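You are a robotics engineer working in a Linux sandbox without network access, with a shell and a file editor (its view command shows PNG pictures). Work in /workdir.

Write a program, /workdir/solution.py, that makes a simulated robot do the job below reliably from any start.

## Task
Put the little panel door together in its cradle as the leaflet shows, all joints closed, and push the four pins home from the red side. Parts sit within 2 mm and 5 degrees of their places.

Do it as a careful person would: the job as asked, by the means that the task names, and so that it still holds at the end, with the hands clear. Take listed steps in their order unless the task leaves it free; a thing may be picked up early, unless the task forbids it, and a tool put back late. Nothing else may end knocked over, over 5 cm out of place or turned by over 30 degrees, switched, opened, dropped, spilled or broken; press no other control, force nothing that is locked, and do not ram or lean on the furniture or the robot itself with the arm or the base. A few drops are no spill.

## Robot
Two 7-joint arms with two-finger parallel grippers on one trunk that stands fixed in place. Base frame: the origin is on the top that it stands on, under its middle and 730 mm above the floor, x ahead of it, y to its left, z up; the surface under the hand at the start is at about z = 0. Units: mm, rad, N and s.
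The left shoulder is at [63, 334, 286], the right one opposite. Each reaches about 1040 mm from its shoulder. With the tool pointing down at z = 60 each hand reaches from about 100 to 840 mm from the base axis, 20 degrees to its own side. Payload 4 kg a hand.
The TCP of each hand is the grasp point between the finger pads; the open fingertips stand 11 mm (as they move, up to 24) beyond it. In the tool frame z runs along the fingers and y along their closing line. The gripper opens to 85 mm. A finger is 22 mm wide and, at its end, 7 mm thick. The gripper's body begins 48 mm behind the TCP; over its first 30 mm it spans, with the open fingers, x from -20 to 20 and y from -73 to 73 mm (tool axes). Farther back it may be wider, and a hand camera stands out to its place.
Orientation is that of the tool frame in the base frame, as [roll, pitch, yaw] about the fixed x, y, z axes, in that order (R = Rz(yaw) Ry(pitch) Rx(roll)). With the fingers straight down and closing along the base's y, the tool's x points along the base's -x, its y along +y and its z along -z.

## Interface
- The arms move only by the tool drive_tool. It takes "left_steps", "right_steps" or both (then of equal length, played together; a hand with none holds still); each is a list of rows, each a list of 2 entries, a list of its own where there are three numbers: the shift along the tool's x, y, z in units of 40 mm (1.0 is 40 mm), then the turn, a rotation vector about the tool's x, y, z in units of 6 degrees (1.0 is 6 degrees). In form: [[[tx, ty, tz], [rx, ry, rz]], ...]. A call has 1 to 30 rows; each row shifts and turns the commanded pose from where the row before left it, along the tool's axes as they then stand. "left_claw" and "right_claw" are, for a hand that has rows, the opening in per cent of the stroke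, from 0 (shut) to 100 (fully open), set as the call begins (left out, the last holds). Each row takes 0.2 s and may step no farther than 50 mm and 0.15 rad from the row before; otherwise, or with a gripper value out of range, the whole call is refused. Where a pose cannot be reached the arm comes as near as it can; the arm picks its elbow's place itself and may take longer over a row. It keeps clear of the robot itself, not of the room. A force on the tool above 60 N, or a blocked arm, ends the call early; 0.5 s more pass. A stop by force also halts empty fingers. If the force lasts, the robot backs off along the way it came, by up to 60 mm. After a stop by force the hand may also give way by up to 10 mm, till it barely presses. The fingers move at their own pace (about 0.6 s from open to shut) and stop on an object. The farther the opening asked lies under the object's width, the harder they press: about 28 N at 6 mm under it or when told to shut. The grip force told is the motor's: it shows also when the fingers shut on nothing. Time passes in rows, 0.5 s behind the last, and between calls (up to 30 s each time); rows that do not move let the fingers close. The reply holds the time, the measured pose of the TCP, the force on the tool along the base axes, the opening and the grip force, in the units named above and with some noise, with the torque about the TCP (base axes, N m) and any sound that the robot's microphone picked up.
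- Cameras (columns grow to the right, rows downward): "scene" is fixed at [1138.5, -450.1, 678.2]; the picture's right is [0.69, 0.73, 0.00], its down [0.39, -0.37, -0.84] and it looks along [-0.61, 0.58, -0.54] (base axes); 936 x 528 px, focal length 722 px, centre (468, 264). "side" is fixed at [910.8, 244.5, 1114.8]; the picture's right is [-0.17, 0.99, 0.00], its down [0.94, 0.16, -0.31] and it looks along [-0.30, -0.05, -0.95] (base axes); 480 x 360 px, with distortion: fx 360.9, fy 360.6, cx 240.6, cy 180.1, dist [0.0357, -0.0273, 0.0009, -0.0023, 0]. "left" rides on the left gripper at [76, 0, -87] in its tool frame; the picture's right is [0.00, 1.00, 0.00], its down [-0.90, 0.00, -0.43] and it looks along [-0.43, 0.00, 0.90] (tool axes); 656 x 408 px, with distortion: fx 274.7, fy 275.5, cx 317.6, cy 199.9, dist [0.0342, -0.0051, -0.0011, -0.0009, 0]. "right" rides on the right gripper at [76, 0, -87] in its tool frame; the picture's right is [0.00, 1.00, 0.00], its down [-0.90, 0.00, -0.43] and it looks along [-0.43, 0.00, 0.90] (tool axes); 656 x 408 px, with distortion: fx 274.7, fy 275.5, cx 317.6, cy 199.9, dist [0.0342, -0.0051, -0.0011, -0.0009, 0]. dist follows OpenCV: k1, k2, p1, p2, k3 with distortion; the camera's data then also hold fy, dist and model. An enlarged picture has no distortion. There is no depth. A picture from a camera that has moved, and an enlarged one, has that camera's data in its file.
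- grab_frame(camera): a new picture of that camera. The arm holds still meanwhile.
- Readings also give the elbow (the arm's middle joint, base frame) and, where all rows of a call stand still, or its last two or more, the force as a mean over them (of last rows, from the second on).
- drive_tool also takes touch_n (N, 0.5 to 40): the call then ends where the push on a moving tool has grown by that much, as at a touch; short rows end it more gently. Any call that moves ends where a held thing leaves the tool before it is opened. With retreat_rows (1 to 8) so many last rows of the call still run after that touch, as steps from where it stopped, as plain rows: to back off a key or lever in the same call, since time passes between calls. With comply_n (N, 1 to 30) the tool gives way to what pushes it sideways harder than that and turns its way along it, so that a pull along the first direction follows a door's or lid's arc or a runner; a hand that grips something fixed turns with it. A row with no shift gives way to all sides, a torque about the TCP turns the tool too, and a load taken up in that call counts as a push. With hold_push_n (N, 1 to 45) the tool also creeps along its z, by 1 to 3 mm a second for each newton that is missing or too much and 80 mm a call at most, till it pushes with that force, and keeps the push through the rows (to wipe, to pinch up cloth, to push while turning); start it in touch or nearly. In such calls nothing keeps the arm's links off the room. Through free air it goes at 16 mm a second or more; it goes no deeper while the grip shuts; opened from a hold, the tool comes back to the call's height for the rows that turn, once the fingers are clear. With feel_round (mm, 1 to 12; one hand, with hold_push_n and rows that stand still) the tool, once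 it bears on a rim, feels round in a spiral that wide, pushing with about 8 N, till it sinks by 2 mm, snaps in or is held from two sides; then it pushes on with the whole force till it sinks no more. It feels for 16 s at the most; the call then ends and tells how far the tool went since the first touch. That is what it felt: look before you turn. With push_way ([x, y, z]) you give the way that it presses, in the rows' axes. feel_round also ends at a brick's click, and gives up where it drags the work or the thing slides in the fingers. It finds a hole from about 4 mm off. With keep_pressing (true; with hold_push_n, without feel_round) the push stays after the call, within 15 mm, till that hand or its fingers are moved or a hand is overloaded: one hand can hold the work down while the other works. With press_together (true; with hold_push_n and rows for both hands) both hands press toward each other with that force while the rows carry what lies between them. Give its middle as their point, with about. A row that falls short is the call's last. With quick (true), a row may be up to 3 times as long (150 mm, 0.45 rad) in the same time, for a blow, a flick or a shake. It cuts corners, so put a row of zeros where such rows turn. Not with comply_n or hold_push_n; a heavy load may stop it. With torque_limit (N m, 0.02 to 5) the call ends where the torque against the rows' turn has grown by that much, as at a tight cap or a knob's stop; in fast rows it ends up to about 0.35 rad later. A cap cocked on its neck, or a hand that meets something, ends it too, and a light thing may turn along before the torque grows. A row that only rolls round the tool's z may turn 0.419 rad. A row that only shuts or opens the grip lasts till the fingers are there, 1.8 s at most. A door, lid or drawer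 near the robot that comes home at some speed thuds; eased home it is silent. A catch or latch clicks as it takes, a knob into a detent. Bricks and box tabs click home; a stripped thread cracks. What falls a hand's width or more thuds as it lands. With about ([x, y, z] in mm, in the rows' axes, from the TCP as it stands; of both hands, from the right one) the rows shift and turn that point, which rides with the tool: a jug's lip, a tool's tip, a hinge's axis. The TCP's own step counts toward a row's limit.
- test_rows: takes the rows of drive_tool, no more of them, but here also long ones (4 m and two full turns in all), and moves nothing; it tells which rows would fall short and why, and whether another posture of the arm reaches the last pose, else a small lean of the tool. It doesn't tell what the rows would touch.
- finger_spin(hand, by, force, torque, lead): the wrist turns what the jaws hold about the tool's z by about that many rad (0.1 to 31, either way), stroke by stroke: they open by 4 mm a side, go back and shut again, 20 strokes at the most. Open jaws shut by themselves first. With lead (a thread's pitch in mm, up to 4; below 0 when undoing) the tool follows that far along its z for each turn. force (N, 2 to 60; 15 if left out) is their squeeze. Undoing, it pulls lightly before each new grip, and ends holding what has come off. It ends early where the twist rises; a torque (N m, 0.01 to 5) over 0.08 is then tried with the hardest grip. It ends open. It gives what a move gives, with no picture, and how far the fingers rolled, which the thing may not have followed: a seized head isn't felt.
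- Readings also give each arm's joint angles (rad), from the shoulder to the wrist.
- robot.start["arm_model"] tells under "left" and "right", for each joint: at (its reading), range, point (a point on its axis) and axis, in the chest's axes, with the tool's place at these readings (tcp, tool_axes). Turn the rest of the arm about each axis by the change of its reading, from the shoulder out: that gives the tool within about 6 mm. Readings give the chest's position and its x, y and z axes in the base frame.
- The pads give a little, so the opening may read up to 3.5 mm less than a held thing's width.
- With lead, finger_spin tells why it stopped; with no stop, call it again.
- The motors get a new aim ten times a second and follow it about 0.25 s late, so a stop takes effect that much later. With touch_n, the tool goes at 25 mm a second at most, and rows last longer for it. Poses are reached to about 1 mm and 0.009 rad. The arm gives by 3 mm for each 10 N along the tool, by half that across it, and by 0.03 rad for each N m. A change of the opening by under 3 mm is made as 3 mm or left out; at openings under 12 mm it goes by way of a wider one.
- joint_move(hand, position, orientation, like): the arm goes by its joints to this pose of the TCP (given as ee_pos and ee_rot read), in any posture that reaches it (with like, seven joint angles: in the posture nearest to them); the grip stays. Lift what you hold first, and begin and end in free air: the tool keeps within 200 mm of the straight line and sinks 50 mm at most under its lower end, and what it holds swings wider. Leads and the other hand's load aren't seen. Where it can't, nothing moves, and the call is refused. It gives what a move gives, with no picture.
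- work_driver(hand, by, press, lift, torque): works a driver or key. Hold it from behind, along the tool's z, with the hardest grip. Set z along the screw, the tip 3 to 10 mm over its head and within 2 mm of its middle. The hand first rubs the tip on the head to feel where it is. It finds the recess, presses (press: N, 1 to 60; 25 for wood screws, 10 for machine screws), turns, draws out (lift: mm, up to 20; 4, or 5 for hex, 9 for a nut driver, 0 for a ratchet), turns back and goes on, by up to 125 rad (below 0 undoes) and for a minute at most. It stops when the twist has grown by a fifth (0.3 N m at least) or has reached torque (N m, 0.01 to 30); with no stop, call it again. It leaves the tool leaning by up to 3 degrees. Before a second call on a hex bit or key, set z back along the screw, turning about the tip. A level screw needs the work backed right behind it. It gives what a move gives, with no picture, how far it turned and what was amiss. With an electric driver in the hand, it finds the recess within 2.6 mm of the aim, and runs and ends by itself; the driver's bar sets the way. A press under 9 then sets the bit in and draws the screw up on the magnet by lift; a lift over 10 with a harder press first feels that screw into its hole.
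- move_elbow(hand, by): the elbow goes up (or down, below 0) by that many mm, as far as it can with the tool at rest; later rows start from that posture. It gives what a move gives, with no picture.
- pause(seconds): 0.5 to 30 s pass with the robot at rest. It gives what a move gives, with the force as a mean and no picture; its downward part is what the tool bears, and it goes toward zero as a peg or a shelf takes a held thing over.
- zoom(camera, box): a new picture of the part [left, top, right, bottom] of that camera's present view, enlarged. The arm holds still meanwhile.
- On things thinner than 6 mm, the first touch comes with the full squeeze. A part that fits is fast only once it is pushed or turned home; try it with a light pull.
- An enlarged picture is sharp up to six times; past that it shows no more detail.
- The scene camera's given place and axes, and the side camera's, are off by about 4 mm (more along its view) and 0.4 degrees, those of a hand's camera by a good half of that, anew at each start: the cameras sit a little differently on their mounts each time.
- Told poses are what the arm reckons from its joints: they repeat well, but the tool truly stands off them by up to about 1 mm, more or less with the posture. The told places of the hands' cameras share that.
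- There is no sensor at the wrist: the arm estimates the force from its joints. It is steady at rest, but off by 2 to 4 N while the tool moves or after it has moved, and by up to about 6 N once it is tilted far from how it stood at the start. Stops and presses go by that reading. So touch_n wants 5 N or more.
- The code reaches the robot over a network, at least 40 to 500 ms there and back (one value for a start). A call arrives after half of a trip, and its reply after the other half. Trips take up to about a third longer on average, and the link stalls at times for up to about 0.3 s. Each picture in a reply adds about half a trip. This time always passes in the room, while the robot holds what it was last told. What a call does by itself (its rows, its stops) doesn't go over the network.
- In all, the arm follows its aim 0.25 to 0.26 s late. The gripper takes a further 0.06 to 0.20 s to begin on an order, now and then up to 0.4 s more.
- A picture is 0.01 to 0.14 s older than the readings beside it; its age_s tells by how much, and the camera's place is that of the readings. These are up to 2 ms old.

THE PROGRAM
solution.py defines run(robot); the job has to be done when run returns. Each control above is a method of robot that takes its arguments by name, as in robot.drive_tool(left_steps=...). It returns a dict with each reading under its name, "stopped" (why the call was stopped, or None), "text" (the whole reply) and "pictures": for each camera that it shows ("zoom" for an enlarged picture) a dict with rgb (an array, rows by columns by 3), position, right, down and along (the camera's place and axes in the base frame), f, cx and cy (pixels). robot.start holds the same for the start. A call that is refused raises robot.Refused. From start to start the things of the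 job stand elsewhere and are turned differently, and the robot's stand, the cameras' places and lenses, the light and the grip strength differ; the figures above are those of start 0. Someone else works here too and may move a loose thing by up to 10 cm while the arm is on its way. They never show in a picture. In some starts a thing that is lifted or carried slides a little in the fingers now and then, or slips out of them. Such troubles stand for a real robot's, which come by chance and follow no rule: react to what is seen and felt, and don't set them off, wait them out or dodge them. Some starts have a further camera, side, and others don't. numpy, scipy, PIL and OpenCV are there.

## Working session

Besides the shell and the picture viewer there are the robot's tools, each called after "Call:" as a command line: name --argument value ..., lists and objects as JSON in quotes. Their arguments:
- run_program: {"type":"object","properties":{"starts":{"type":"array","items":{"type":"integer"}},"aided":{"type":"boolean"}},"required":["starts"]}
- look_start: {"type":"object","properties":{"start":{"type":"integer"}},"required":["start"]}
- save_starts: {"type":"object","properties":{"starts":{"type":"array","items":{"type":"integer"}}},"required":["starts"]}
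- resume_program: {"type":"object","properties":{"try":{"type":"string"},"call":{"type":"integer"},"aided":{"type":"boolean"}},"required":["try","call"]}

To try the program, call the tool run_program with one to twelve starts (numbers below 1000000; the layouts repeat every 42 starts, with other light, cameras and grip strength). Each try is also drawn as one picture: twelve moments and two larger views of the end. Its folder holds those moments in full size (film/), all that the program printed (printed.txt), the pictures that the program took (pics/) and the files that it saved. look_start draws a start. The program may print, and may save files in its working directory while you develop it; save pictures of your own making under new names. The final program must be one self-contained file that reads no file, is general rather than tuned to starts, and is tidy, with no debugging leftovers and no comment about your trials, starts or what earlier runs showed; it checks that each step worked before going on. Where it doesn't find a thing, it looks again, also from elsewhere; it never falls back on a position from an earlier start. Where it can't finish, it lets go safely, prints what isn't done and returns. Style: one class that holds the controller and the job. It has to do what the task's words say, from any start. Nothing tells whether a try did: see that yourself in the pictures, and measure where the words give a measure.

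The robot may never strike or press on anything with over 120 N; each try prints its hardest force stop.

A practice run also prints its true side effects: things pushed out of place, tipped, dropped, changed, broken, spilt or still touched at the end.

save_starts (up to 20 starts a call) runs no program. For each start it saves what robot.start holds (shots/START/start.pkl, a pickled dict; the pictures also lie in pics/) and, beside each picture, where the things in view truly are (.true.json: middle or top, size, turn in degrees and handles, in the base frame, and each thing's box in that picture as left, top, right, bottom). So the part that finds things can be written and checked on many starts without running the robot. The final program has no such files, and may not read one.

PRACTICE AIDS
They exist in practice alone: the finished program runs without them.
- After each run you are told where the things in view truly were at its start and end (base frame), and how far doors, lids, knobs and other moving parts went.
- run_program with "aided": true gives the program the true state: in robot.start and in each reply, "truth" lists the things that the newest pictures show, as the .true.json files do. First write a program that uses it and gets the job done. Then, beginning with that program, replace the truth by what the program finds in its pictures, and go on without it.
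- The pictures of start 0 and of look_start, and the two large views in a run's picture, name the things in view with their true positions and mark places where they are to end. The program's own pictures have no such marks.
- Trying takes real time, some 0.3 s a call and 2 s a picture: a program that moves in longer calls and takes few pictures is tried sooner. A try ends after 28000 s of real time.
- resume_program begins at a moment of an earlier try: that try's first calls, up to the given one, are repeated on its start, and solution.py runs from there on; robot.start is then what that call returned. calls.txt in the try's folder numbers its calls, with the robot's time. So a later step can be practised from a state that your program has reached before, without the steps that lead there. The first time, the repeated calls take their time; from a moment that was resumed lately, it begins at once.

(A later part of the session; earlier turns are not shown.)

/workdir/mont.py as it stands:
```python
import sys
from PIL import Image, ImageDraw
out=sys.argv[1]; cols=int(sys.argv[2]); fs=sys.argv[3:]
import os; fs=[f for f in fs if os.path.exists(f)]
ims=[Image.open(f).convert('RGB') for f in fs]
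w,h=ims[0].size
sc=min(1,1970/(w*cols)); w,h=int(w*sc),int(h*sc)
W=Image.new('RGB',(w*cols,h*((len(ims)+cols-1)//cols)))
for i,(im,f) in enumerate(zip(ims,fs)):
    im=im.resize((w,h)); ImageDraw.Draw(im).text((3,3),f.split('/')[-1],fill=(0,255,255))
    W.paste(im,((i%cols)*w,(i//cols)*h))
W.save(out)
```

View /tmp/m.jpg

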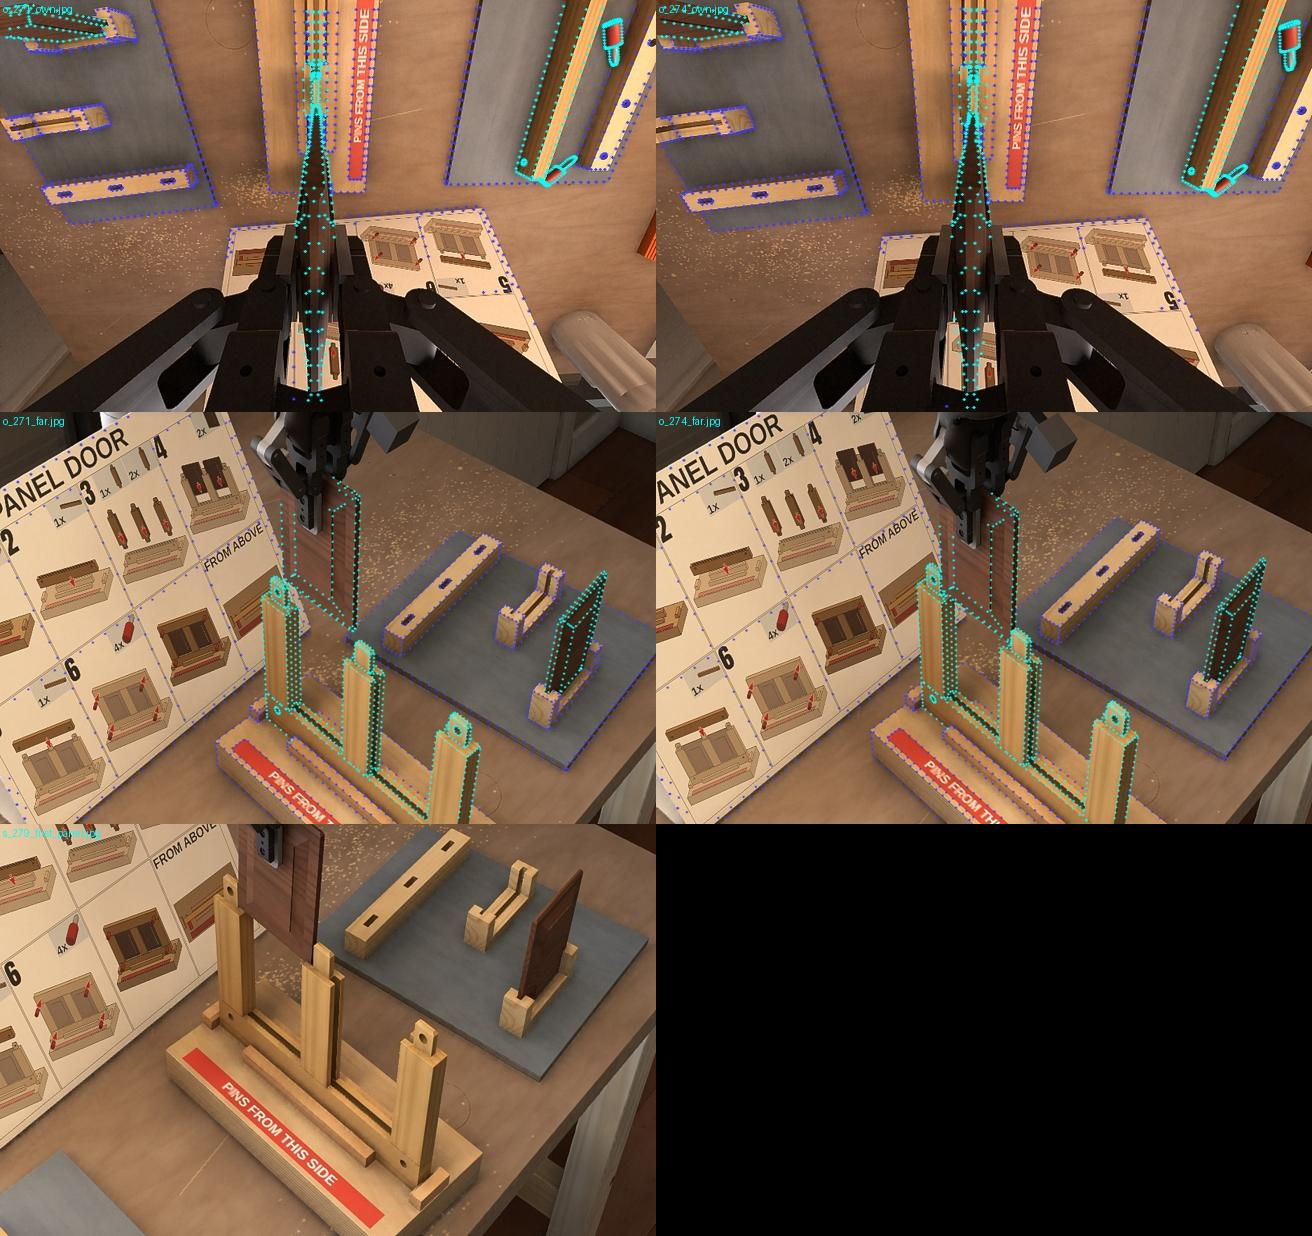

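```bash
cd /workdir && grep -E "identi|found (end|centre)|PLAN|RESULT" runs/028_start16/log.txt | cut -c1-200 | head -32; python3 -c "
from PIL import Image; i=Image.open('runs/028_start16/s_279_first_panel.jpg'); print(i.size); i.crop((190,20,520,350)).resize((660,660),Image.LANCZOS).save('/tmp/m.jpg')"
```

```text
33 identify stile [558.8 -80.7 27.0] [0.0 0.0 1.0] 1.84 6
33 identify stile [554.1 -150.3 26.9] [0.0 0.0 -1.0] 1.83 6
52 found centre rail [501.8 511.1 18.7] 0.83 468.66 0.32
52 identify centre rail [501.8 511.1 18.7] [-0.2 -1.0 0.0] 0.00 0
55 identify end rail [501.8 511.5 18.2] [-0.2 -1.0 -0.0] 0.92 1
58 identify end rail [501.6 511.4 18.4] [-0.2 -1.0 0.0] 0.92 2
61 identify end rail [501.5 511.2 18.3] [-0.2 -1.0 -0.0] 1.36 3
61 found centre rail [700.7 453.0 18.5] 0.83 407.02 0.27
61 identify centre rail [700.7 453.0 18.5] [0.2 1.0 -0.0] 0.00 0
64 identify end rail [700.9 453.9 17.8] [0.2 1.0 0.0] 0.00 1
68 identify end rail [700.4 453.6 18.2] [0.2 1.0 0.0] 0.48 2
71 identify end rail [700.4 453.6 18.2] [0.2 1.0 0.0] 0.78 3
74 identify end rail [700.3 453.6 18.3] [0.2 1.0 0.0] 1.01 4
77 identify end rail [700.3 453.6 18.3] [0.2 1.0 0.0] 1.14 5
80 identify end rail [700.4 453.7 18.3] [0.2 1.0 0.0] 1.68 6
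80 found centre rail [409.2 584.5 18.4] 0.75 338.32 0.45
80 identify centre rail [409.2 584.5 18.4] [-0.9 -0.5 0.0] 0.00 0
83 identify centre rail [408.5 584.2 17.9] [-0.9 -0.5 -0.0] 0.15 1
85 identify centre rail [409.0 583.9 18.5] [-0.9 -0.5 0.0] 0.81 2
88 identify centre rail [409.0 583.9 18.4] [-0.9 -0.5 0.0] 1.20 3
91 identify centre rail [409.0 584.1 18.2] [-0.9 -0.5 -0.0] 1.08 4
94 identify centre rail [409.0 584.0 18.2] [-0.9 -0.5 0.0] 0.72 5
97 identify centre rail [409.0 584.0 18.2] [-0.9 -0.5 0.0] 0.90 6
97 PLAN bottom stile ((left bottom stile [1.8 0.0 2.8] 18 [-0.0 -0.0 -1.0] [-0.0 -0.0 -1.0])) 0.80 253.60
131 RESULT bottom stile 0.87 0.13 ([0.0 -0.1] [0.4 0.3]) st[0,0,57]/0
131 PLAN centre rail ((left centre rail [0.9 1.6 0.1] 36.00 [-0.4 -0.2 -0.9] [-0.1 -0.9 -0.5])) 0.80 312.50
148   identity centre rail 0.00 0.98
163 RESULT centre rail 0.85 0.03 ([0.0 0.0] [0.3 0.0]) st[0,0,57]/0 ra[1,0,134]/180
163 PLAN first end rail ((left None [3.2 1.5 0.0] 36.00 [0.0 0.0 -1.0] [-0.0 -0.0 -1.0]) (left second end rail [0.1 1.3 0.1] 36.00 [0.5 -0.0 -0.9] [-0.1 -0.9 -0.5])) 0.80 363.40
203   identity end rail 0.00 0.31
219 RESULT second end rail 0.81 0.38 ([0.4 0.4] [0.9 0.2]) st[0,0,57]/0 ra[117,0,134]/180 ra[1,0,134]/180
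219 PLAN first end rail ((left first end rail [7.2 4.0 3.1] 19.70 [-0.0 -0.3 -1.0] [-0.1 -1.0 -0.3])) 0.80 482.60
(936, 528)
```

View /tmp/m.jpg

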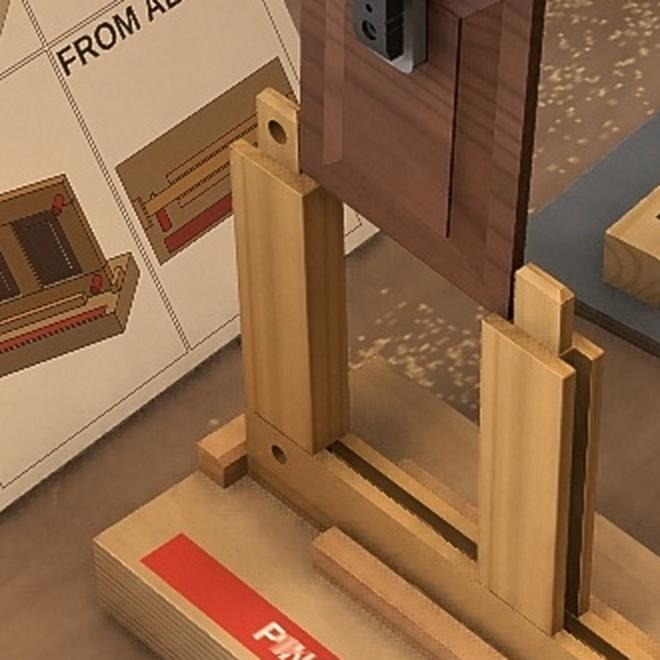

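```bash
cd /workdir && awk '$1>=219 && $1<=256' runs/028_start16/log.txt | grep -E "ident|hover|closed|RESULT" | cut -c1-150; ls runs/028_start16/pics | sed -n 1,200p | grep -v json | awk 'NR>24 && NR<48' | tr '\n' ' '; cd runs/028_start16/pics; python3 ../../../mont.py /tmp/m.jpg 3 $(ls *.png *.jpg 2>/dev/null| awk -F_ '$1>=55 && $1<=80')
```

```text
219 RESULT second end rail 0.81 0.38 ([0.4 0.4] [0.9 0.2]) st[0,0,57]/0 ra[117,0,134]/180 ra[1,0,134]/180
223 hover end rail [-0.2 -0.3 -0.2][-0.2 -0.1 0.0] 0.92 126.73 0.30
226 hover end rail [0.1 -0.1 -0.2][0.0 -0.1 -0.0] 0.91 121.90 0.34
231 closed [-0.3 -0.2 0.6][0.3 -0.2 -0.0] 19.50 [-0.2 -0.1 0.7]
238   identity end rail 3.14 0.63
253 RESULT first end rail 0.74 0.00 ([-0.0 -0.0] [0.4 0.1]) st[0,0,57]/0 ra[118,0,134]/180 ra[1,0,134]/180 ra[-116,0,134]/180
063_zoom.png 065_zoom.png 068_zoom.png 072_zoom.png 076_zoom.png 080_zoom.png 083_zoom.png 088_zoom.png 092_zoom.png 095_zoom.png 099_zoom.png 102_zoom.png 106_zoom.png 108_zoom.png 112_zoom.png 116_zoom.png 119_zoom.png 122_zoom.png 128_zoom.png 131_zoom.png 142_zoom.png 143_zoom.png 145_zoom.png 
```

View /tmp/m.jpg

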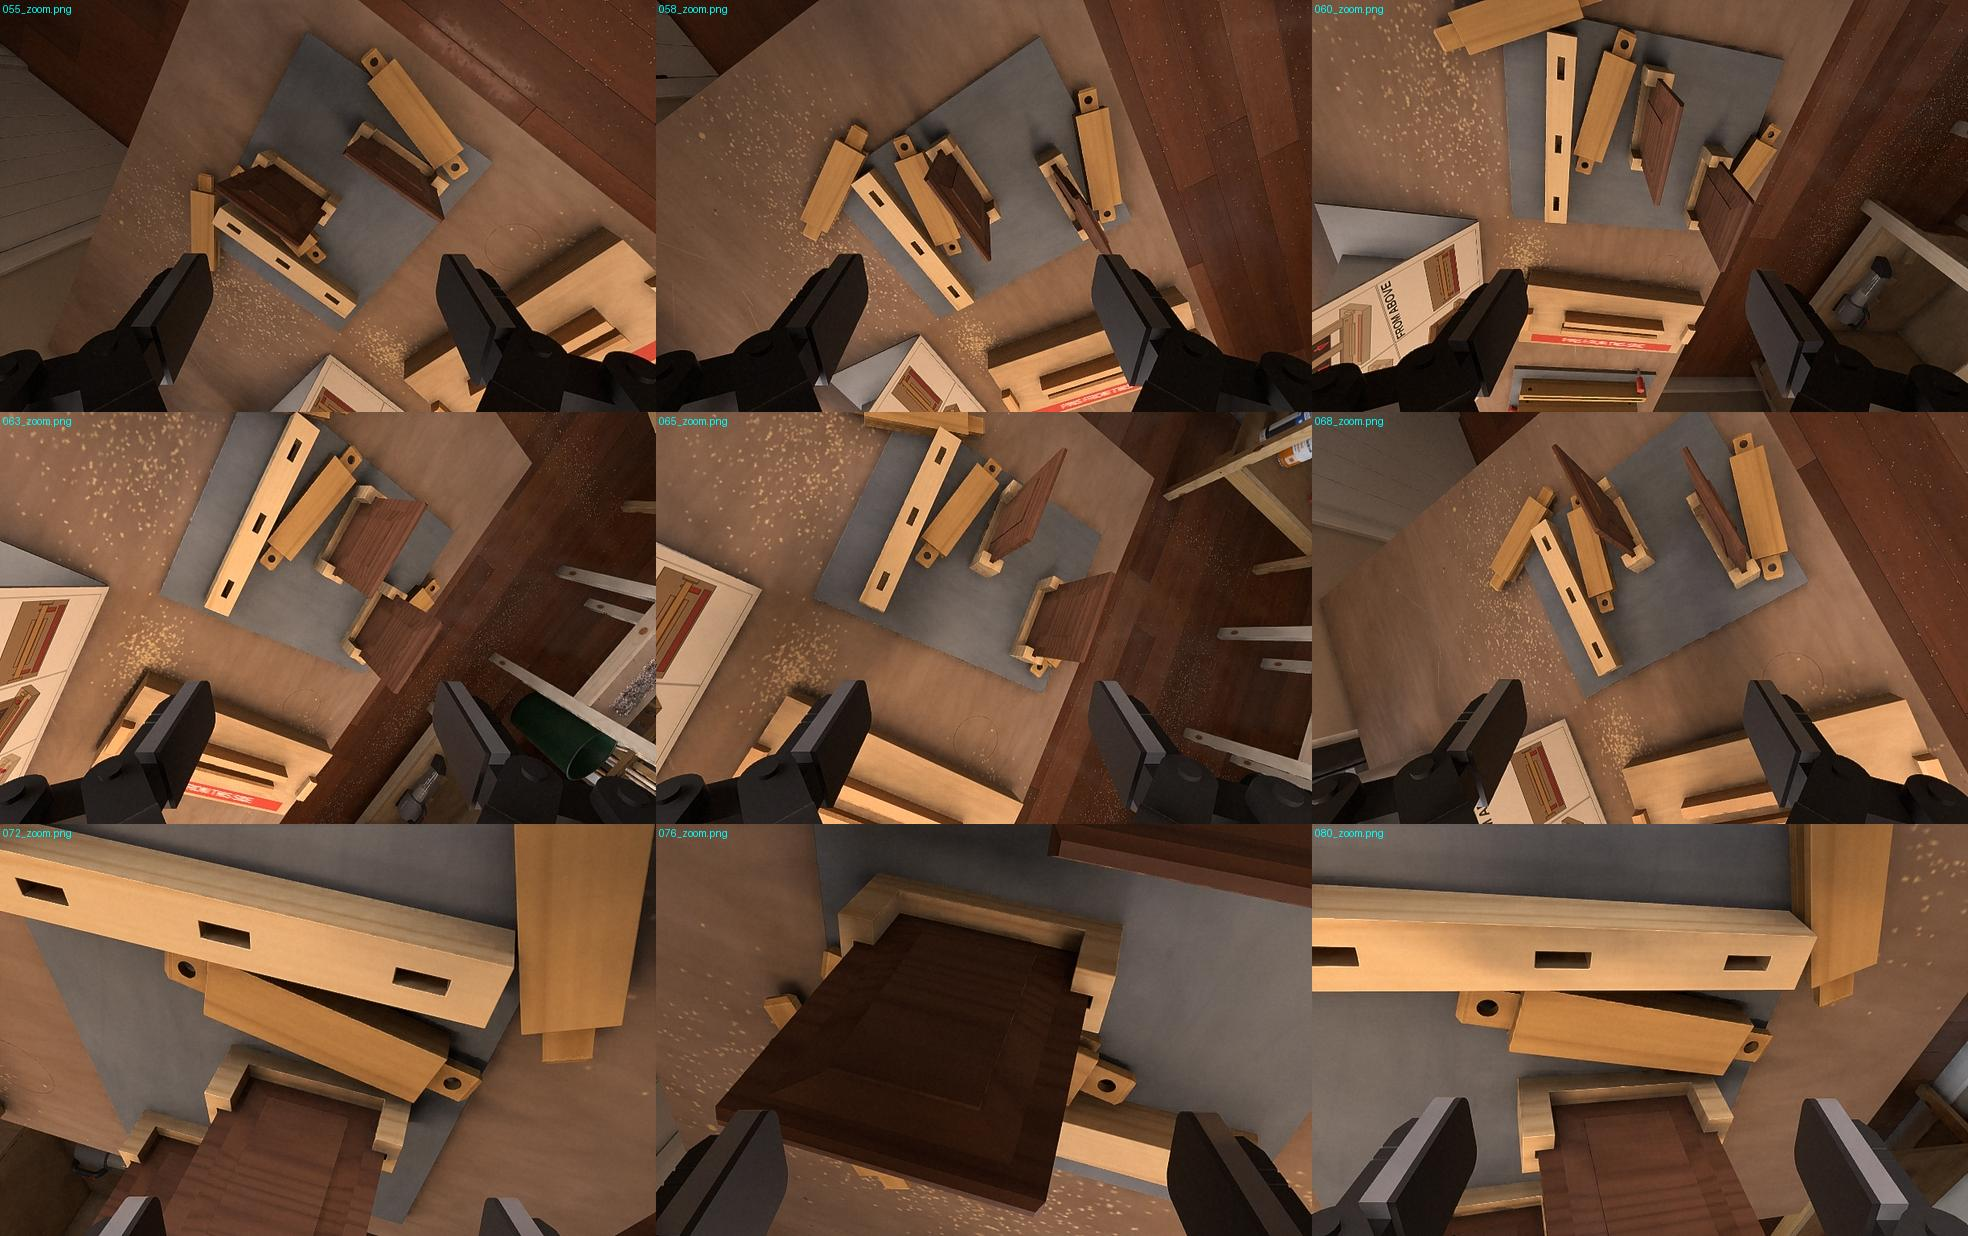

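```bash
cd /workdir && wc -l dev/*.py && cat build.sh && cat dev/a_geom.py dev/b_shapes.py
```

```text
   169 dev/a_geom.py
   289 dev/b_shapes.py
    60 dev/base.py
   242 dev/c_vision.py
   374 dev/d_find.py
   120 dev/d_grasp.py
    31 dev/e1.py
   250 dev/e_motion.py
   169 dev/f_survey.py
   177 dev/g_plan.py
   582 dev/h_job.py
    11 dev/k.py
    16 dev/ld.py
   119 dev/m.py
    14 dev/m1.py
     8 dev/m2.py
    18 dev/m3.py
    16 dev/m4.py
   182 dev/old_g_job.py
    25 dev/p1.py
    15 dev/sheet.py
    10 dev/t1.py
    13 dev/top.py
    40 dev/tri.py
     3 dev/v1.py
     7 dev/v2.py
     8 dev/v3.py
     9 dev/v4.py
    15 dev/v5.py
    18 dev/v6.py
    18 dev/v7.py
    16 dev/w1.py
     5 dev/w2.py
     6 dev/w3.py
    14 dev/w4.py
    12 dev/w5.py
    17 dev/w6.py
    82 dev/y_debug.py
    48 dev/z_collect.py
     4 dev/z_run.py
     6 dev/z_scoop.py
  3238 total
#!/bin/bash
cd /workdir/dev && cat a_geom.py b_shapes.py c_vision.py d_find.py d_grasp.py e_motion.py f_survey.py g_plan.py h_job.py y_debug.py ${1:-z_run.py} > ../solution.py && cd .. && python3 -c "
import time; t=time.time(); import solution; print('import %.1fs'%(time.time()-t), {k:len(v.G) for k,v in solution.GRASPS.items()})"
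"""Assembles the little panel door in its cradle and pins it from the red side.

Lengths are in mm, angles in rad, poses are 4 x 4 matrices in the robot's base frame.
"""
from collections import Counter
from itertools import combinations, product
from types import SimpleNamespace as Record

import cv2
import numpy as np
from scipy.sparse.csgraph import dijkstra
from scipy.spatial import ConvexHull
from scipy.spatial.transform import Rotation

X, Y, Z = np.eye(3)
DEG = np.pi / 180
HANDS = ("left", "right")


# ---------------------------------------------------------------- poses

def unit(v):
    v = np.asarray(v, float)
    return v / np.maximum(np.linalg.norm(v, axis=-1, keepdims=True), 1e-12)


def turn(rotvec):
    return Rotation.from_rotvec(rotvec).as_matrix()


def turn_of(R):
    return Rotation.from_matrix(R).as_rotvec()


def pose(R=None, p=(0, 0, 0)):
    R = np.eye(3) if R is None else np.asarray(R, float)
    p = np.asarray(p, float)
    T = np.zeros(np.broadcast_shapes(R.shape[:-2], p.shape[:-1]) + (4, 4))
    T[..., :3, :3], T[..., :3, 3], T[..., 3, 3] = R, p, 1
    return T


def inverse(T):
    R = np.swapaxes(T[..., :3, :3], -1, -2)
    return pose(R, -(R @ T[..., :3, 3:])[..., 0])


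def apply(T, points):
    return np.asarray(points, float) @ np.swapaxes(T[..., :3, :3], -1, -2) + (
        T[:3, 3] if T.ndim == 2 else T[..., None, :3, 3])


def trued(T):
    """T with the rounding errors of its rotation taken out."""
    return pose(Rotation.from_matrix(T[:3, :3]).as_matrix(), T[:3, 3])


def shifted(T, v):
    return pose(T[..., :3, :3], T[..., :3, 3] + v)


def frame(z, y):
    """The rotation with this z axis and with its y axis as near to y as it can be."""
    z = unit(z)
    x = unit(np.cross(y, z))
    return np.stack(np.broadcast_arrays(x, np.cross(z, x), z), -1)


def between(A, B, share):
    """The poses at these shares of the straight way from A to B."""
    share = np.asarray(share, float)[..., None]
    R = A[:3, :3] @ turn(share * turn_of(A[:3, :3].T @ B[:3, :3]))
    return pose(R, A[:3, 3] + share * (B[:3, 3] - A[:3, 3]))


def apart(A, B):
    """The distance and the angle between two poses."""
    return np.linalg.norm(A[:3, 3] - B[:3, 3]), np.linalg.norm(turn_of(A[:3, :3].T @ B[:3, :3]))


def wrap(angle):
    return (angle + np.pi) % (2 * np.pi) - np.pi


def pointing_down(yaw):
    """The tool's orientation with the fingers straight down and the camera looking toward yaw."""
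    return axis_turn(Z, yaw) @ np.diag([-1.0, 1, -1])


def among(item, items):
    return any(item is other for other in items)


# ---------------------------------------------------------------- arm kinematics

def axis_turn(axis, angle):
    K = np.cross(np.eye(3), axis)
    angle = np.asarray(angle, float)[..., None, None]
    return np.eye(3) + np.sin(angle) * K + (1 - np.cos(angle)) * (K @ K)


def arm_from_model(model, chest):
    """The arm's axes with all joints at zero, in the base frame."""
    points, axes = np.array(model["point"], float), unit(model["axis"])
    tool = pose(np.array(model["tool_axes"]).T, model["tcp"])
    for i, angle in enumerate(model["at"]):
        R = axis_turn(axes[i], -angle)
        back = pose(R, points[i] - R @ points[i])
        points[i + 1:], axes[i + 1:], tool = apply(back, points[i + 1:]), axes[i + 1:] @ R.T, back @ tool
    points, axes, tool = apply(chest, points), axes @ chest[:3, :3].T, chest @ tool
    tool[:3, :3] = Rotation.from_matrix(tool[:3, :3]).as_matrix()
    return Record(points=points, axes=axes, tool=tool, limits=np.array(model["range"], float),
                  signs=np.sign(axes[:, 1] + axes[:, 2]), shoulder=np.r_[points[0, :2], points[1, 2]],
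                  upper=points[3, 2] - points[1, 2], fore=points[5, 2] - points[3, 2],
                  hand=tool[2, 3] - points[5, 2])


def forward(arm, q):
    """The tool's pose, and a point on each joint's axis with that axis, at joint angles q."""
    q = np.asarray(q, float)
    T = pose(p=np.zeros(q.shape[:-1] + (3,)))
    points, axes = [], []
    for i in range(7):
        points.append(T[..., :3, :3] @ arm.points[i] + T[..., :3, 3])
        axes.append(T[..., :3, :3] @ arm.axes[i])
        R = axis_turn(arm.axes[i], q[..., i])
        T = T @ pose(R, arm.points[i] - R @ arm.points[i])
    return T @ arm.tool, np.stack(points, -2), np.stack(axes, -2)


def postures(arm, T, swivel):
    """Joint angles that bring the tool about to T, the elbow swung from its highest place by swivel.

    Returns them with the room that is left to the nearest joint limit, below 0 if out of reach.
    """
    swivel = np.asarray(swivel, float)[..., None]
    line = T[..., :3, 3] - arm.hand * T[..., :3, 2] - arm.shoulder
    reach = np.linalg.norm(line, axis=-1, keepdims=True)
    way = line / reach
    lean = np.clip((reach ** 2 + arm.upper ** 2 - arm.fore ** 2) / (2 * reach * arm.upper), -1, 1)
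    side = unit(np.cross(Z, way))
    out = np.cos(swivel) * np.cross(way, side) + np.sin(swivel) * side
    upper = lean * way + np.sqrt(1 - lean ** 2) * out
    fore = unit(line - arm.upper * upper)
    heading = np.arctan2(upper[..., 1], upper[..., 0])
    flip = np.where(np.abs(wrap(heading - np.arctan2(way[..., 1], way[..., 0]))) > np.pi / 2, -1, 1)
    a1, a2 = wrap(heading + (flip < 0) * np.pi), flip * np.arccos(np.clip(upper[..., 2], -1, 1))
    R = axis_turn(Z, a1) @ axis_turn(Y, a2)
    v = (fore[..., None, :] @ R)[..., 0, :]
    a3, a4 = np.arctan2(v[..., 1], v[..., 0]), np.arccos(np.clip(v[..., 2], -1, 1))
    W = np.swapaxes(R @ axis_turn(Z, a3) @ axis_turn(Y, a4), -1, -2) @ T[..., :3, :3] @ arm.tool[:3, :3].T
    flip = np.where(W[..., 0, 2] < -0.5 * np.abs(W[..., 1, 2]), -1, 1)
    a5 = np.arctan2(flip * W[..., 1, 2], flip * W[..., 0, 2])
    a6 = flip * np.arccos(np.clip(W[..., 2, 2], -1, 1))
    a7 = np.arctan2(flip * W[..., 2, 1], -flip * W[..., 2, 0])
    q = np.stack(np.broadcast_arrays(a1, a2, a3, a4, a5, a6, a7), -1) * arm.signs
    room = np.minimum(q - arm.limits[:, 0], arm.limits[:, 1] - q).min(-1)
    return q, np.minimum(room, (arm.upper + arm.fore - reach[..., 0]) / 50)


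def track(arm, q, T, rounds=4):
    """The joint angles nearest to q that put the tool at T."""
    q = np.array(q, float)
    for _ in range(rounds):
        now, points, axes = forward(arm, q)
        J = np.r_[np.cross(axes, now[:3, 3] - points).T / 300, axes.T]
        error = np.r_[(T[:3, 3] - now[:3, 3]) / 300, turn_of(T[:3, :3] @ now[:3, :3].T)]
        q += J.T @ np.linalg.solve(J @ J.T + 1e-4 * np.eye(6), error)
    return q


# ---------------------------------------------------------------- boxes and clearance
# A box is a 4 x 4 pose whose last row holds its half sizes.

def span(v):
    return (-v, v) if np.isscalar(v) else v


def box(x, y, z):
    ends = np.array([span(x), span(y), span(z)], float)
    B = pose(p=ends.mean(1))
    B[3, :3] = np.abs(ends[:, 1] - ends[:, 0]) / 2
    return B


def bar(a, b, across, half_x, half_y):
    """A box from a to b, its y axis toward across."""
    a, b = np.asarray(a, float), np.asarray(b, float)
    B = pose(frame(b - a, across), (a + b) / 2)
    B[..., 3, 0], B[..., 3, 1], B[..., 3, 2] = half_x, half_y, np.linalg.norm(b - a, axis=-1) / 2
    return B


def placed(T, boxes):
    rigid = boxes.copy()
    rigid[..., 3, :3] = 0
    moved = T[..., None, :, :] @ rigid
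    moved[..., 3, :3] = boxes[..., 3, :3]
    return moved


def grown(boxes, margin):
    boxes = np.array(boxes)
    boxes[..., 3, :3] += margin
    return boxes


def separation(A, B):
    """The widest gap along a separating axis for pairs of boxes, below 0 where they overlap."""
    a, b = A[:, 3, :3], B[:, 3, :3]
    R = np.swapaxes(A[:, :3, :3], 1, 2) @ B[:, :3, :3]
    t = np.einsum("nij,ni->nj", A[:, :3, :3], B[:, :3, 3] - A[:, :3, 3])
    S = np.abs(R)
    gap = np.maximum((np.abs(t) - a - np.einsum("nij,nj->ni", S, b)).max(1),
                     (np.abs(np.einsum("nij,ni->nj", R, t)) - b - np.einsum("nij,ni->nj", S, a)).max(1))
    u, v = [1, 2, 0], [2, 0, 1]
    length = np.sqrt(np.maximum(1 - R ** 2, 0))
    cross = (np.abs(t[:, v, None] * R[:, u] - t[:, u, None] * R[:, v]) - a[:, u, None] * S[:, v]
             - a[:, v, None] * S[:, u] - b[:, None, u] * S[:, :, v] - b[:, None, v] * S[:, :, u])
    return np.maximum(gap, np.where(length > 0.05, cross / np.maximum(length, 0.05), -1e9).max((1, 2)))


def clearance(moving, fixed, cap=25.0):
    """For each set of boxes in moving (..., n, 4, 4), its least gap to the fixed boxes, at most cap."""
    flat = moving.reshape(-1, 4, 4)
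    gaps = np.full(len(flat), float(cap))
    middles, size = flat[:, :3, 3].copy(), np.linalg.norm(flat[:, 3, :3], axis=1)
    if len(flat):
        low, high = (middles - size[:, None]).min(0), (middles + size[:, None]).max(0)
        fixed = fixed[separation(fixed, np.broadcast_to(box(*zip(low, high)), fixed.shape)) < cap]
    for B in fixed:
        outside = np.maximum(np.abs((middles - B[:3, 3]) @ B[:3, :3]) - B[3, :3], 0)
        near = np.nonzero(np.einsum("nc,nc->n", outside, outside) < (size + np.maximum(gaps, 0.01)) ** 2)[0]
        if len(near):
            gaps[near] = np.minimum(gaps[near], separation(flat[near], np.broadcast_to(B, (len(near), 4, 4))))
    return gaps.reshape(moving.shape[:-2]).min(-1)


# ---------------------------------------------------------------- the robot's body

def fingertip(opening):
    """How far the fingertips stand beyond the TCP."""
    return np.sqrt(57 ** 2 - (opening / 2 - 6) ** 2) - 33


def finger_boxes(opening):
    w, tip = opening / 2, fingertip(opening)
    boxes = []
    for s in (-1, 1):
        knee = (0, s * (56 + 0.22 * w), -65 - 0.54 * w)
        boxes += [box(11, (s * w, s * (w + 7)), (tip - 38, tip)),
                  box(8, (s * (w + 7), s * (w + 13.5)), (tip - 40, tip - 7)),
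                  box(15, (s * (w + 1.5), s * (w + 34)), (tip - 58, tip - 38)),
                  bar((0, s * (w + 7.5), tip - 48), (0, s * 13, -86), Y, 19.5, 6),
                  bar((0, s * (w + 27), tip - 48), knee, Y, 15, 8),
                  bar((0, s * 30, -88), np.array(knee) + (0, s * 6, -4), Y, 15, 9)]
    return np.array(boxes)


HAND_BODY = grown([box(15, 42, (-104, -49)), box(36, 36, (-146, -102)), box((-57, -30), 18, (-121, -83)),
                   box((64, 100), 17, (-118, -83)), box((36, 70), 8, (-129, -104)),
                   box((36, 80), 42, (-166, -140)), box(41, 41, (-355, -146))], 3)
NO_BOXES = np.zeros((0, 4, 4))
ROOM = np.array([box(3000, 3000, (-200, 0)), box(75, 75, (0, 140)), box((-150, 35), 45, (140, 900)),
                 box((5, 115), (275, 385), (0, 350)), box((5, 115), (-385, -275), (0, 350))])


def wall(start, way, distance, height=2000):
    """A box over all that lies farther than distance from start, that way."""
    return bar(start + distance * way, start + (distance + 500) * way, Z, 2000, height)


def hand_boxes(opening):
    return np.concatenate([finger_boxes(opening), HAND_BODY])


def link_boxes(arm, q):
    """Boxes round the forearm and the outer half of the upper arm."""
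    _, points, axes = forward(arm, q)
    ends = points[..., 2:4, :], points[..., [3, 5], :]
    way = unit(ends[1] - ends[0])
    return bar(ends[0] - 45 * way, ends[1] + 45 * way, axes[..., 3:4, :], 54, 54)


# ---------------------------------------------------------------- the things of the job

def block(x, y, z):
    return np.array(list(product(span(x), span(y), span(z))), float)


def mirrored(points, axis):
    return [points, points * (1 - 2 * axis)]


def circle(centre, radius, normal, corners=10):
    u = np.roll(normal, 1)
    angle = np.arange(corners)[:, None] * 2 * np.pi / corners
    return np.array(centre) + radius * (np.cos(angle) * u + np.sin(angle) * np.cross(normal, u))


def patch(x, y, z):
    return block(x, y, (z, z))[[0, 2, 6, 4]]


def planes_of(pieces):
    """The face planes of convex pieces, padded to one length."""
    planes = [np.unique(np.round(ConvexHull(points).equations, 6) + 0.0, axis=0) for points in pieces]
    most = max(map(len, planes))
    return np.array([np.r_[p, np.tile([0, 0, 0, -1.0], (most - len(p), 1))] for p in planes])


def inside(planes, points):
    return ((planes[..., :3] @ points.T + planes[..., 3:]).max(1) < 1e-4).any(0)


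def edges_of(points, planes):
    on = np.abs(points @ planes[:, :3].T + planes[:, 3]) < 1e-3
    for i, j in zip(*np.nonzero(np.triu(on.T.astype(int) @ on, 1) > 1)):
        ends = points[on[:, i] & on[:, j]]
        along = ends @ np.cross(planes[i, :3], planes[j, :3])
        if np.ptp(along) > 1e-3:
            yield ends[along.argmin()], ends[along.argmax()], planes[i, :3], planes[j, :3]


def face_spots(pieces, planes, count):
    """Points spread evenly over the outer faces, as rows of place, normal and the piece's number."""
    rng = np.random.default_rng(0)
    hulls = [ConvexHull(points) for points in pieces]
    corners = np.concatenate([hull.points[hull.simplices] for hull in hulls])
    tags = np.concatenate([np.c_[hull.equations[:, :3], np.full(len(hull.simplices), i)]
                           for i, hull in enumerate(hulls)])
    area = np.linalg.norm(np.cross(corners[:, 1] - corners[:, 0], corners[:, 2] - corners[:, 0]), axis=1)
    chosen = rng.choice(len(area), 5 * count, p=area / area.sum())
    points = np.einsum("nk,nkc->nc", rng.dirichlet((1.5, 1.5, 1.5), len(chosen)), corners[chosen])
    free = ~np.any([inside(planes, points + reach * tags[chosen, :3]) for reach in (0.5, 7)], axis=0)
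    return np.c_[points, tags[chosen]][free][:count]


def shape(pieces, colours, boxes, marks=(), same=(), step=7.0, smooth=False):
    """A thing's model: convex pieces with their colours, outlines marked on them, and coarse boxes.

    same lists the turns, in half turns, that leave the thing as it was.
    """
    planes = planes_of(pieces)
    edges = [edge for points, own in zip(pieces, planes) for edge in edges_of(points, own)]
    edges += [(a, b, normal, normal) for line, normal in marks for a, b in zip(line, np.roll(line, 1, 0))]
    samples = []
    for a, b, n1, n2 in edges:
        length = np.linalg.norm(b - a)
        count = max(1, round(length / np.clip(length / 5, step / 2, step)))
        points = a + (np.arange(count)[:, None] + 0.5) / count * (b - a)
        filled = np.ones(count)
        if n1 is not n2:
            u, v = 0.1 * np.linalg.pinv(np.array([n1, n2])).T
            filled = np.sum([inside(planes, points + s * u + t * v) for s, t in product((-1, 1), repeat=2)], 0)
        samples += [np.r_[p, unit(b - a), n1, n2, length / count, f == 1] for p, f in zip(points, filled) if f % 2]
    samples, spots = np.array(samples), face_spots(pieces, planes, 150)
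    colours = np.array(colours + colours[-1:] * (len(pieces) - len(colours)))
    corners = np.concatenate(pieces)
    return Record(planes=planes, points=samples[:, :3], along=samples[:, 3:6], span=samples[:, 12],
                  normals=samples[:, 6:12].reshape(-1, 2, 3), convex=samples[:, 13] > 0, smooth=smooth,
                  spots=spots[:, :3], spot_normals=spots[:, 3:6], spot_colours=colours[spots[:, 6].astype(int)],
                  boxes=np.array(boxes), radius=np.linalg.norm(corners, axis=1).max(), corners=corners,
                  same=[pose()] + [pose(turn(np.pi * axis)) for axis in same])


OAK, BEECH, GREY, RED, WALNUT, PAPER, PLAIN = range(7)
BASE_TOP, BOARD_TOP = 40.0, 9.0
MORTISE_PITCH, RAIL_BODY, RAIL_END = 117.0, 59.0, 83.0
PIN_END, PIN_NECK = 26.0, -2.0


def cradle_shape():
    def fence(sign, top):
        return np.r_[block(85, (sign * 9.35, sign * 23.35), (40, top - 3)),
                     block(85, (sign * 12.3, sign * 23.35), (top, top))]
    stop = np.r_[block((135.6, 149.7), 20, (40, 51)), block((138.6, 149.7), 20, (54, 54))]
    return shape([block(150, 70, (0, 40)), fence(1, 64), fence(-1, 54), *mirrored(stop, X)], [BEECH],
                 [box(150, 70, (0, 40)), box(85, (9.4, 23.4), (40, 64)), box(85, (-23.4, -9.4), (40, 54)),
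                  box((135.6, 150), 20, (40, 54)), box((-150, -135.6), 20, (40, 54))],
                 marks=[(patch(130, (-65, -45), 40), Z)], step=10)


def stile_shape():
    pieces = [block(135, 9, (-18, -10)), *mirrored(block(135, (3.05, 9), (-10, 18)), Y),
              *mirrored(block((127, 135), 3.05, (-10, 18)), X), *mirrored(block((10.1, 107), 3.05, (-10, 10.3)), X)]
    holes = [(circle((x * MORTISE_PITCH, 9 * y, 6), 4.1, y * Y), y * Y) for x, y in product((-1, 1), repeat=2)]
    return shape(pieces, [OAK], [box(135, 9, 18)], marks=holes, same=[Z], step=9)


def rail_shape(end):
    tenon = np.r_[block(9.85, 2.8, (RAIL_BODY, RAIL_END - 3)), block(7.5, 1.8, (RAIL_END, RAIL_END))]
    pieces = [*mirrored(block(18, (3.05, 9), RAIL_BODY), Y), block((-18 if end else -10, 10), 3.05, RAIL_BODY),
              *mirrored(tenon, Z)]
    holes = [(circle((0, 2.8 * y, 71 * z), 4.4, y * Y), y * Y) for y, z in product((-1, 1), repeat=2)]
    return shape(pieces, [OAK], [box(18, 9, RAIL_BODY), box(9.9, 2.8, RAIL_END)], marks=holes if end else (),
                 same=[X] if end else [X, Y, Z], step=7)


def panel_shape():
    pieces = [np.r_[block(47.5, 2.6, 62.5), block(45.6, 1.3, 66.5)],
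              np.r_[block(36.5, 2.6, 55.5), block(24.6, 6.9, 43.6)]]
    return shape(pieces, [WALNUT], [box(47.5, 2.6, 66.5), box(31, 7, 50)], same=[X, Y, Z], step=8)


def pin_shape():
    def lathe(*profile):
        return np.concatenate([circle((0, 0, z), r, Z, 20) for z, r in profile])
    head = lathe((PIN_NECK, 7.1), (PIN_NECK + 0.5, 7.55), (PIN_END - 1.2, 7.55), (PIN_END, 6.5))
    shaft = lathe((-PIN_END, 1.9), (-19.5, 3.8), (PIN_NECK, 3.8))
    return shape([head, shaft], [RED, PLAIN], [box(7, 7, (PIN_NECK, PIN_END)), box(3.5, 3.5, (-PIN_END, PIN_NECK))],
                 same=[k / 12 * Z for k in range(1, 24)], step=4, smooth=True)


PANEL_STANDS, PANEL_IN_STAND = ((40, -5, 0), (-40, -100, 0)), pose(p=78.5 * Z)


def rail_board_shape():
    pieces = [block(125, 155, (0, 9)), block(110, (81, 109), (9, 35))]
    boxes = [box(125, 155, (0, 9)), box(110, (81, 109), (9, 35))]
    for at in PANEL_STANDS:
        pieces += [p + at for p in [block(55, 14, (9, 21)), *mirrored(block((40, 55), 14, (21, 49)), X)]]
        boxes += list(placed(pose(p=at), np.array([box(55, 14, (9, 21)), box((40, 55), 14, (21, 49)),
                                                   box((-55, -40), 14, (21, 49))])))
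    slots = [(patch((x - 10.3, x + 10.3), (91.7, 98.3), 35), Z) for x in (-80, 0, 80)]
    return shape(pieces, [GREY, BEECH], boxes, marks=slots, step=12)


def stile_board_shape():
    holes = [(circle((-75, y, 35), 3.8, Z, 8), Z) for y in (-105, -35, 35, 105)]
    return shape([block(125, 155, (0, 9)), block((-88, -62), 125, (9, 35))], [GREY, BEECH],
                 [box(125, 155, (0, 9)), box((-88, -62), 125, (9, 35))], marks=holes, step=12)


def leaflet_shape():
    foot, top = np.array((0, -96, 1)), np.array((0, 55, 263))
    sheet = pose(frame(np.cross(X, top - foot), top - foot), foot)
    cells = [(apply(sheet, patch((x, x + 102), (y, y + 133), 0.5)), sheet[:3, 2])
             for x, y in ((-204, 6), (0, 6), (-102, 139), (102, 139), (102, 6))]
    return shape([apply(sheet, block(210, (0, 302), 0.5))], [PAPER],
                 [bar(foot, top, Y, 210, 3), box(210, 96, (0, 2)), box(140, (20, 96), (0, 200))], marks=cells, step=16)


SHAPES = {"cradle": cradle_shape(), "stile": stile_shape(), "end rail": rail_shape(True),
          "centre rail": rail_shape(False), "panel": panel_shape(), "pin": pin_shape(),
          "rail board": rail_board_shape(), "stile board": stile_board_shape(), "leaflet": leaflet_shape()}


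def thing(kind, T):
    return Record(kind=kind, shape=SHAPES[kind], T=T, out=None)


def family(kind):
    return kind.split()[-1]


def boxes_of(things):
    return np.concatenate([placed(t.T, t.shape.boxes) for t in things] + [NO_BOXES])
```

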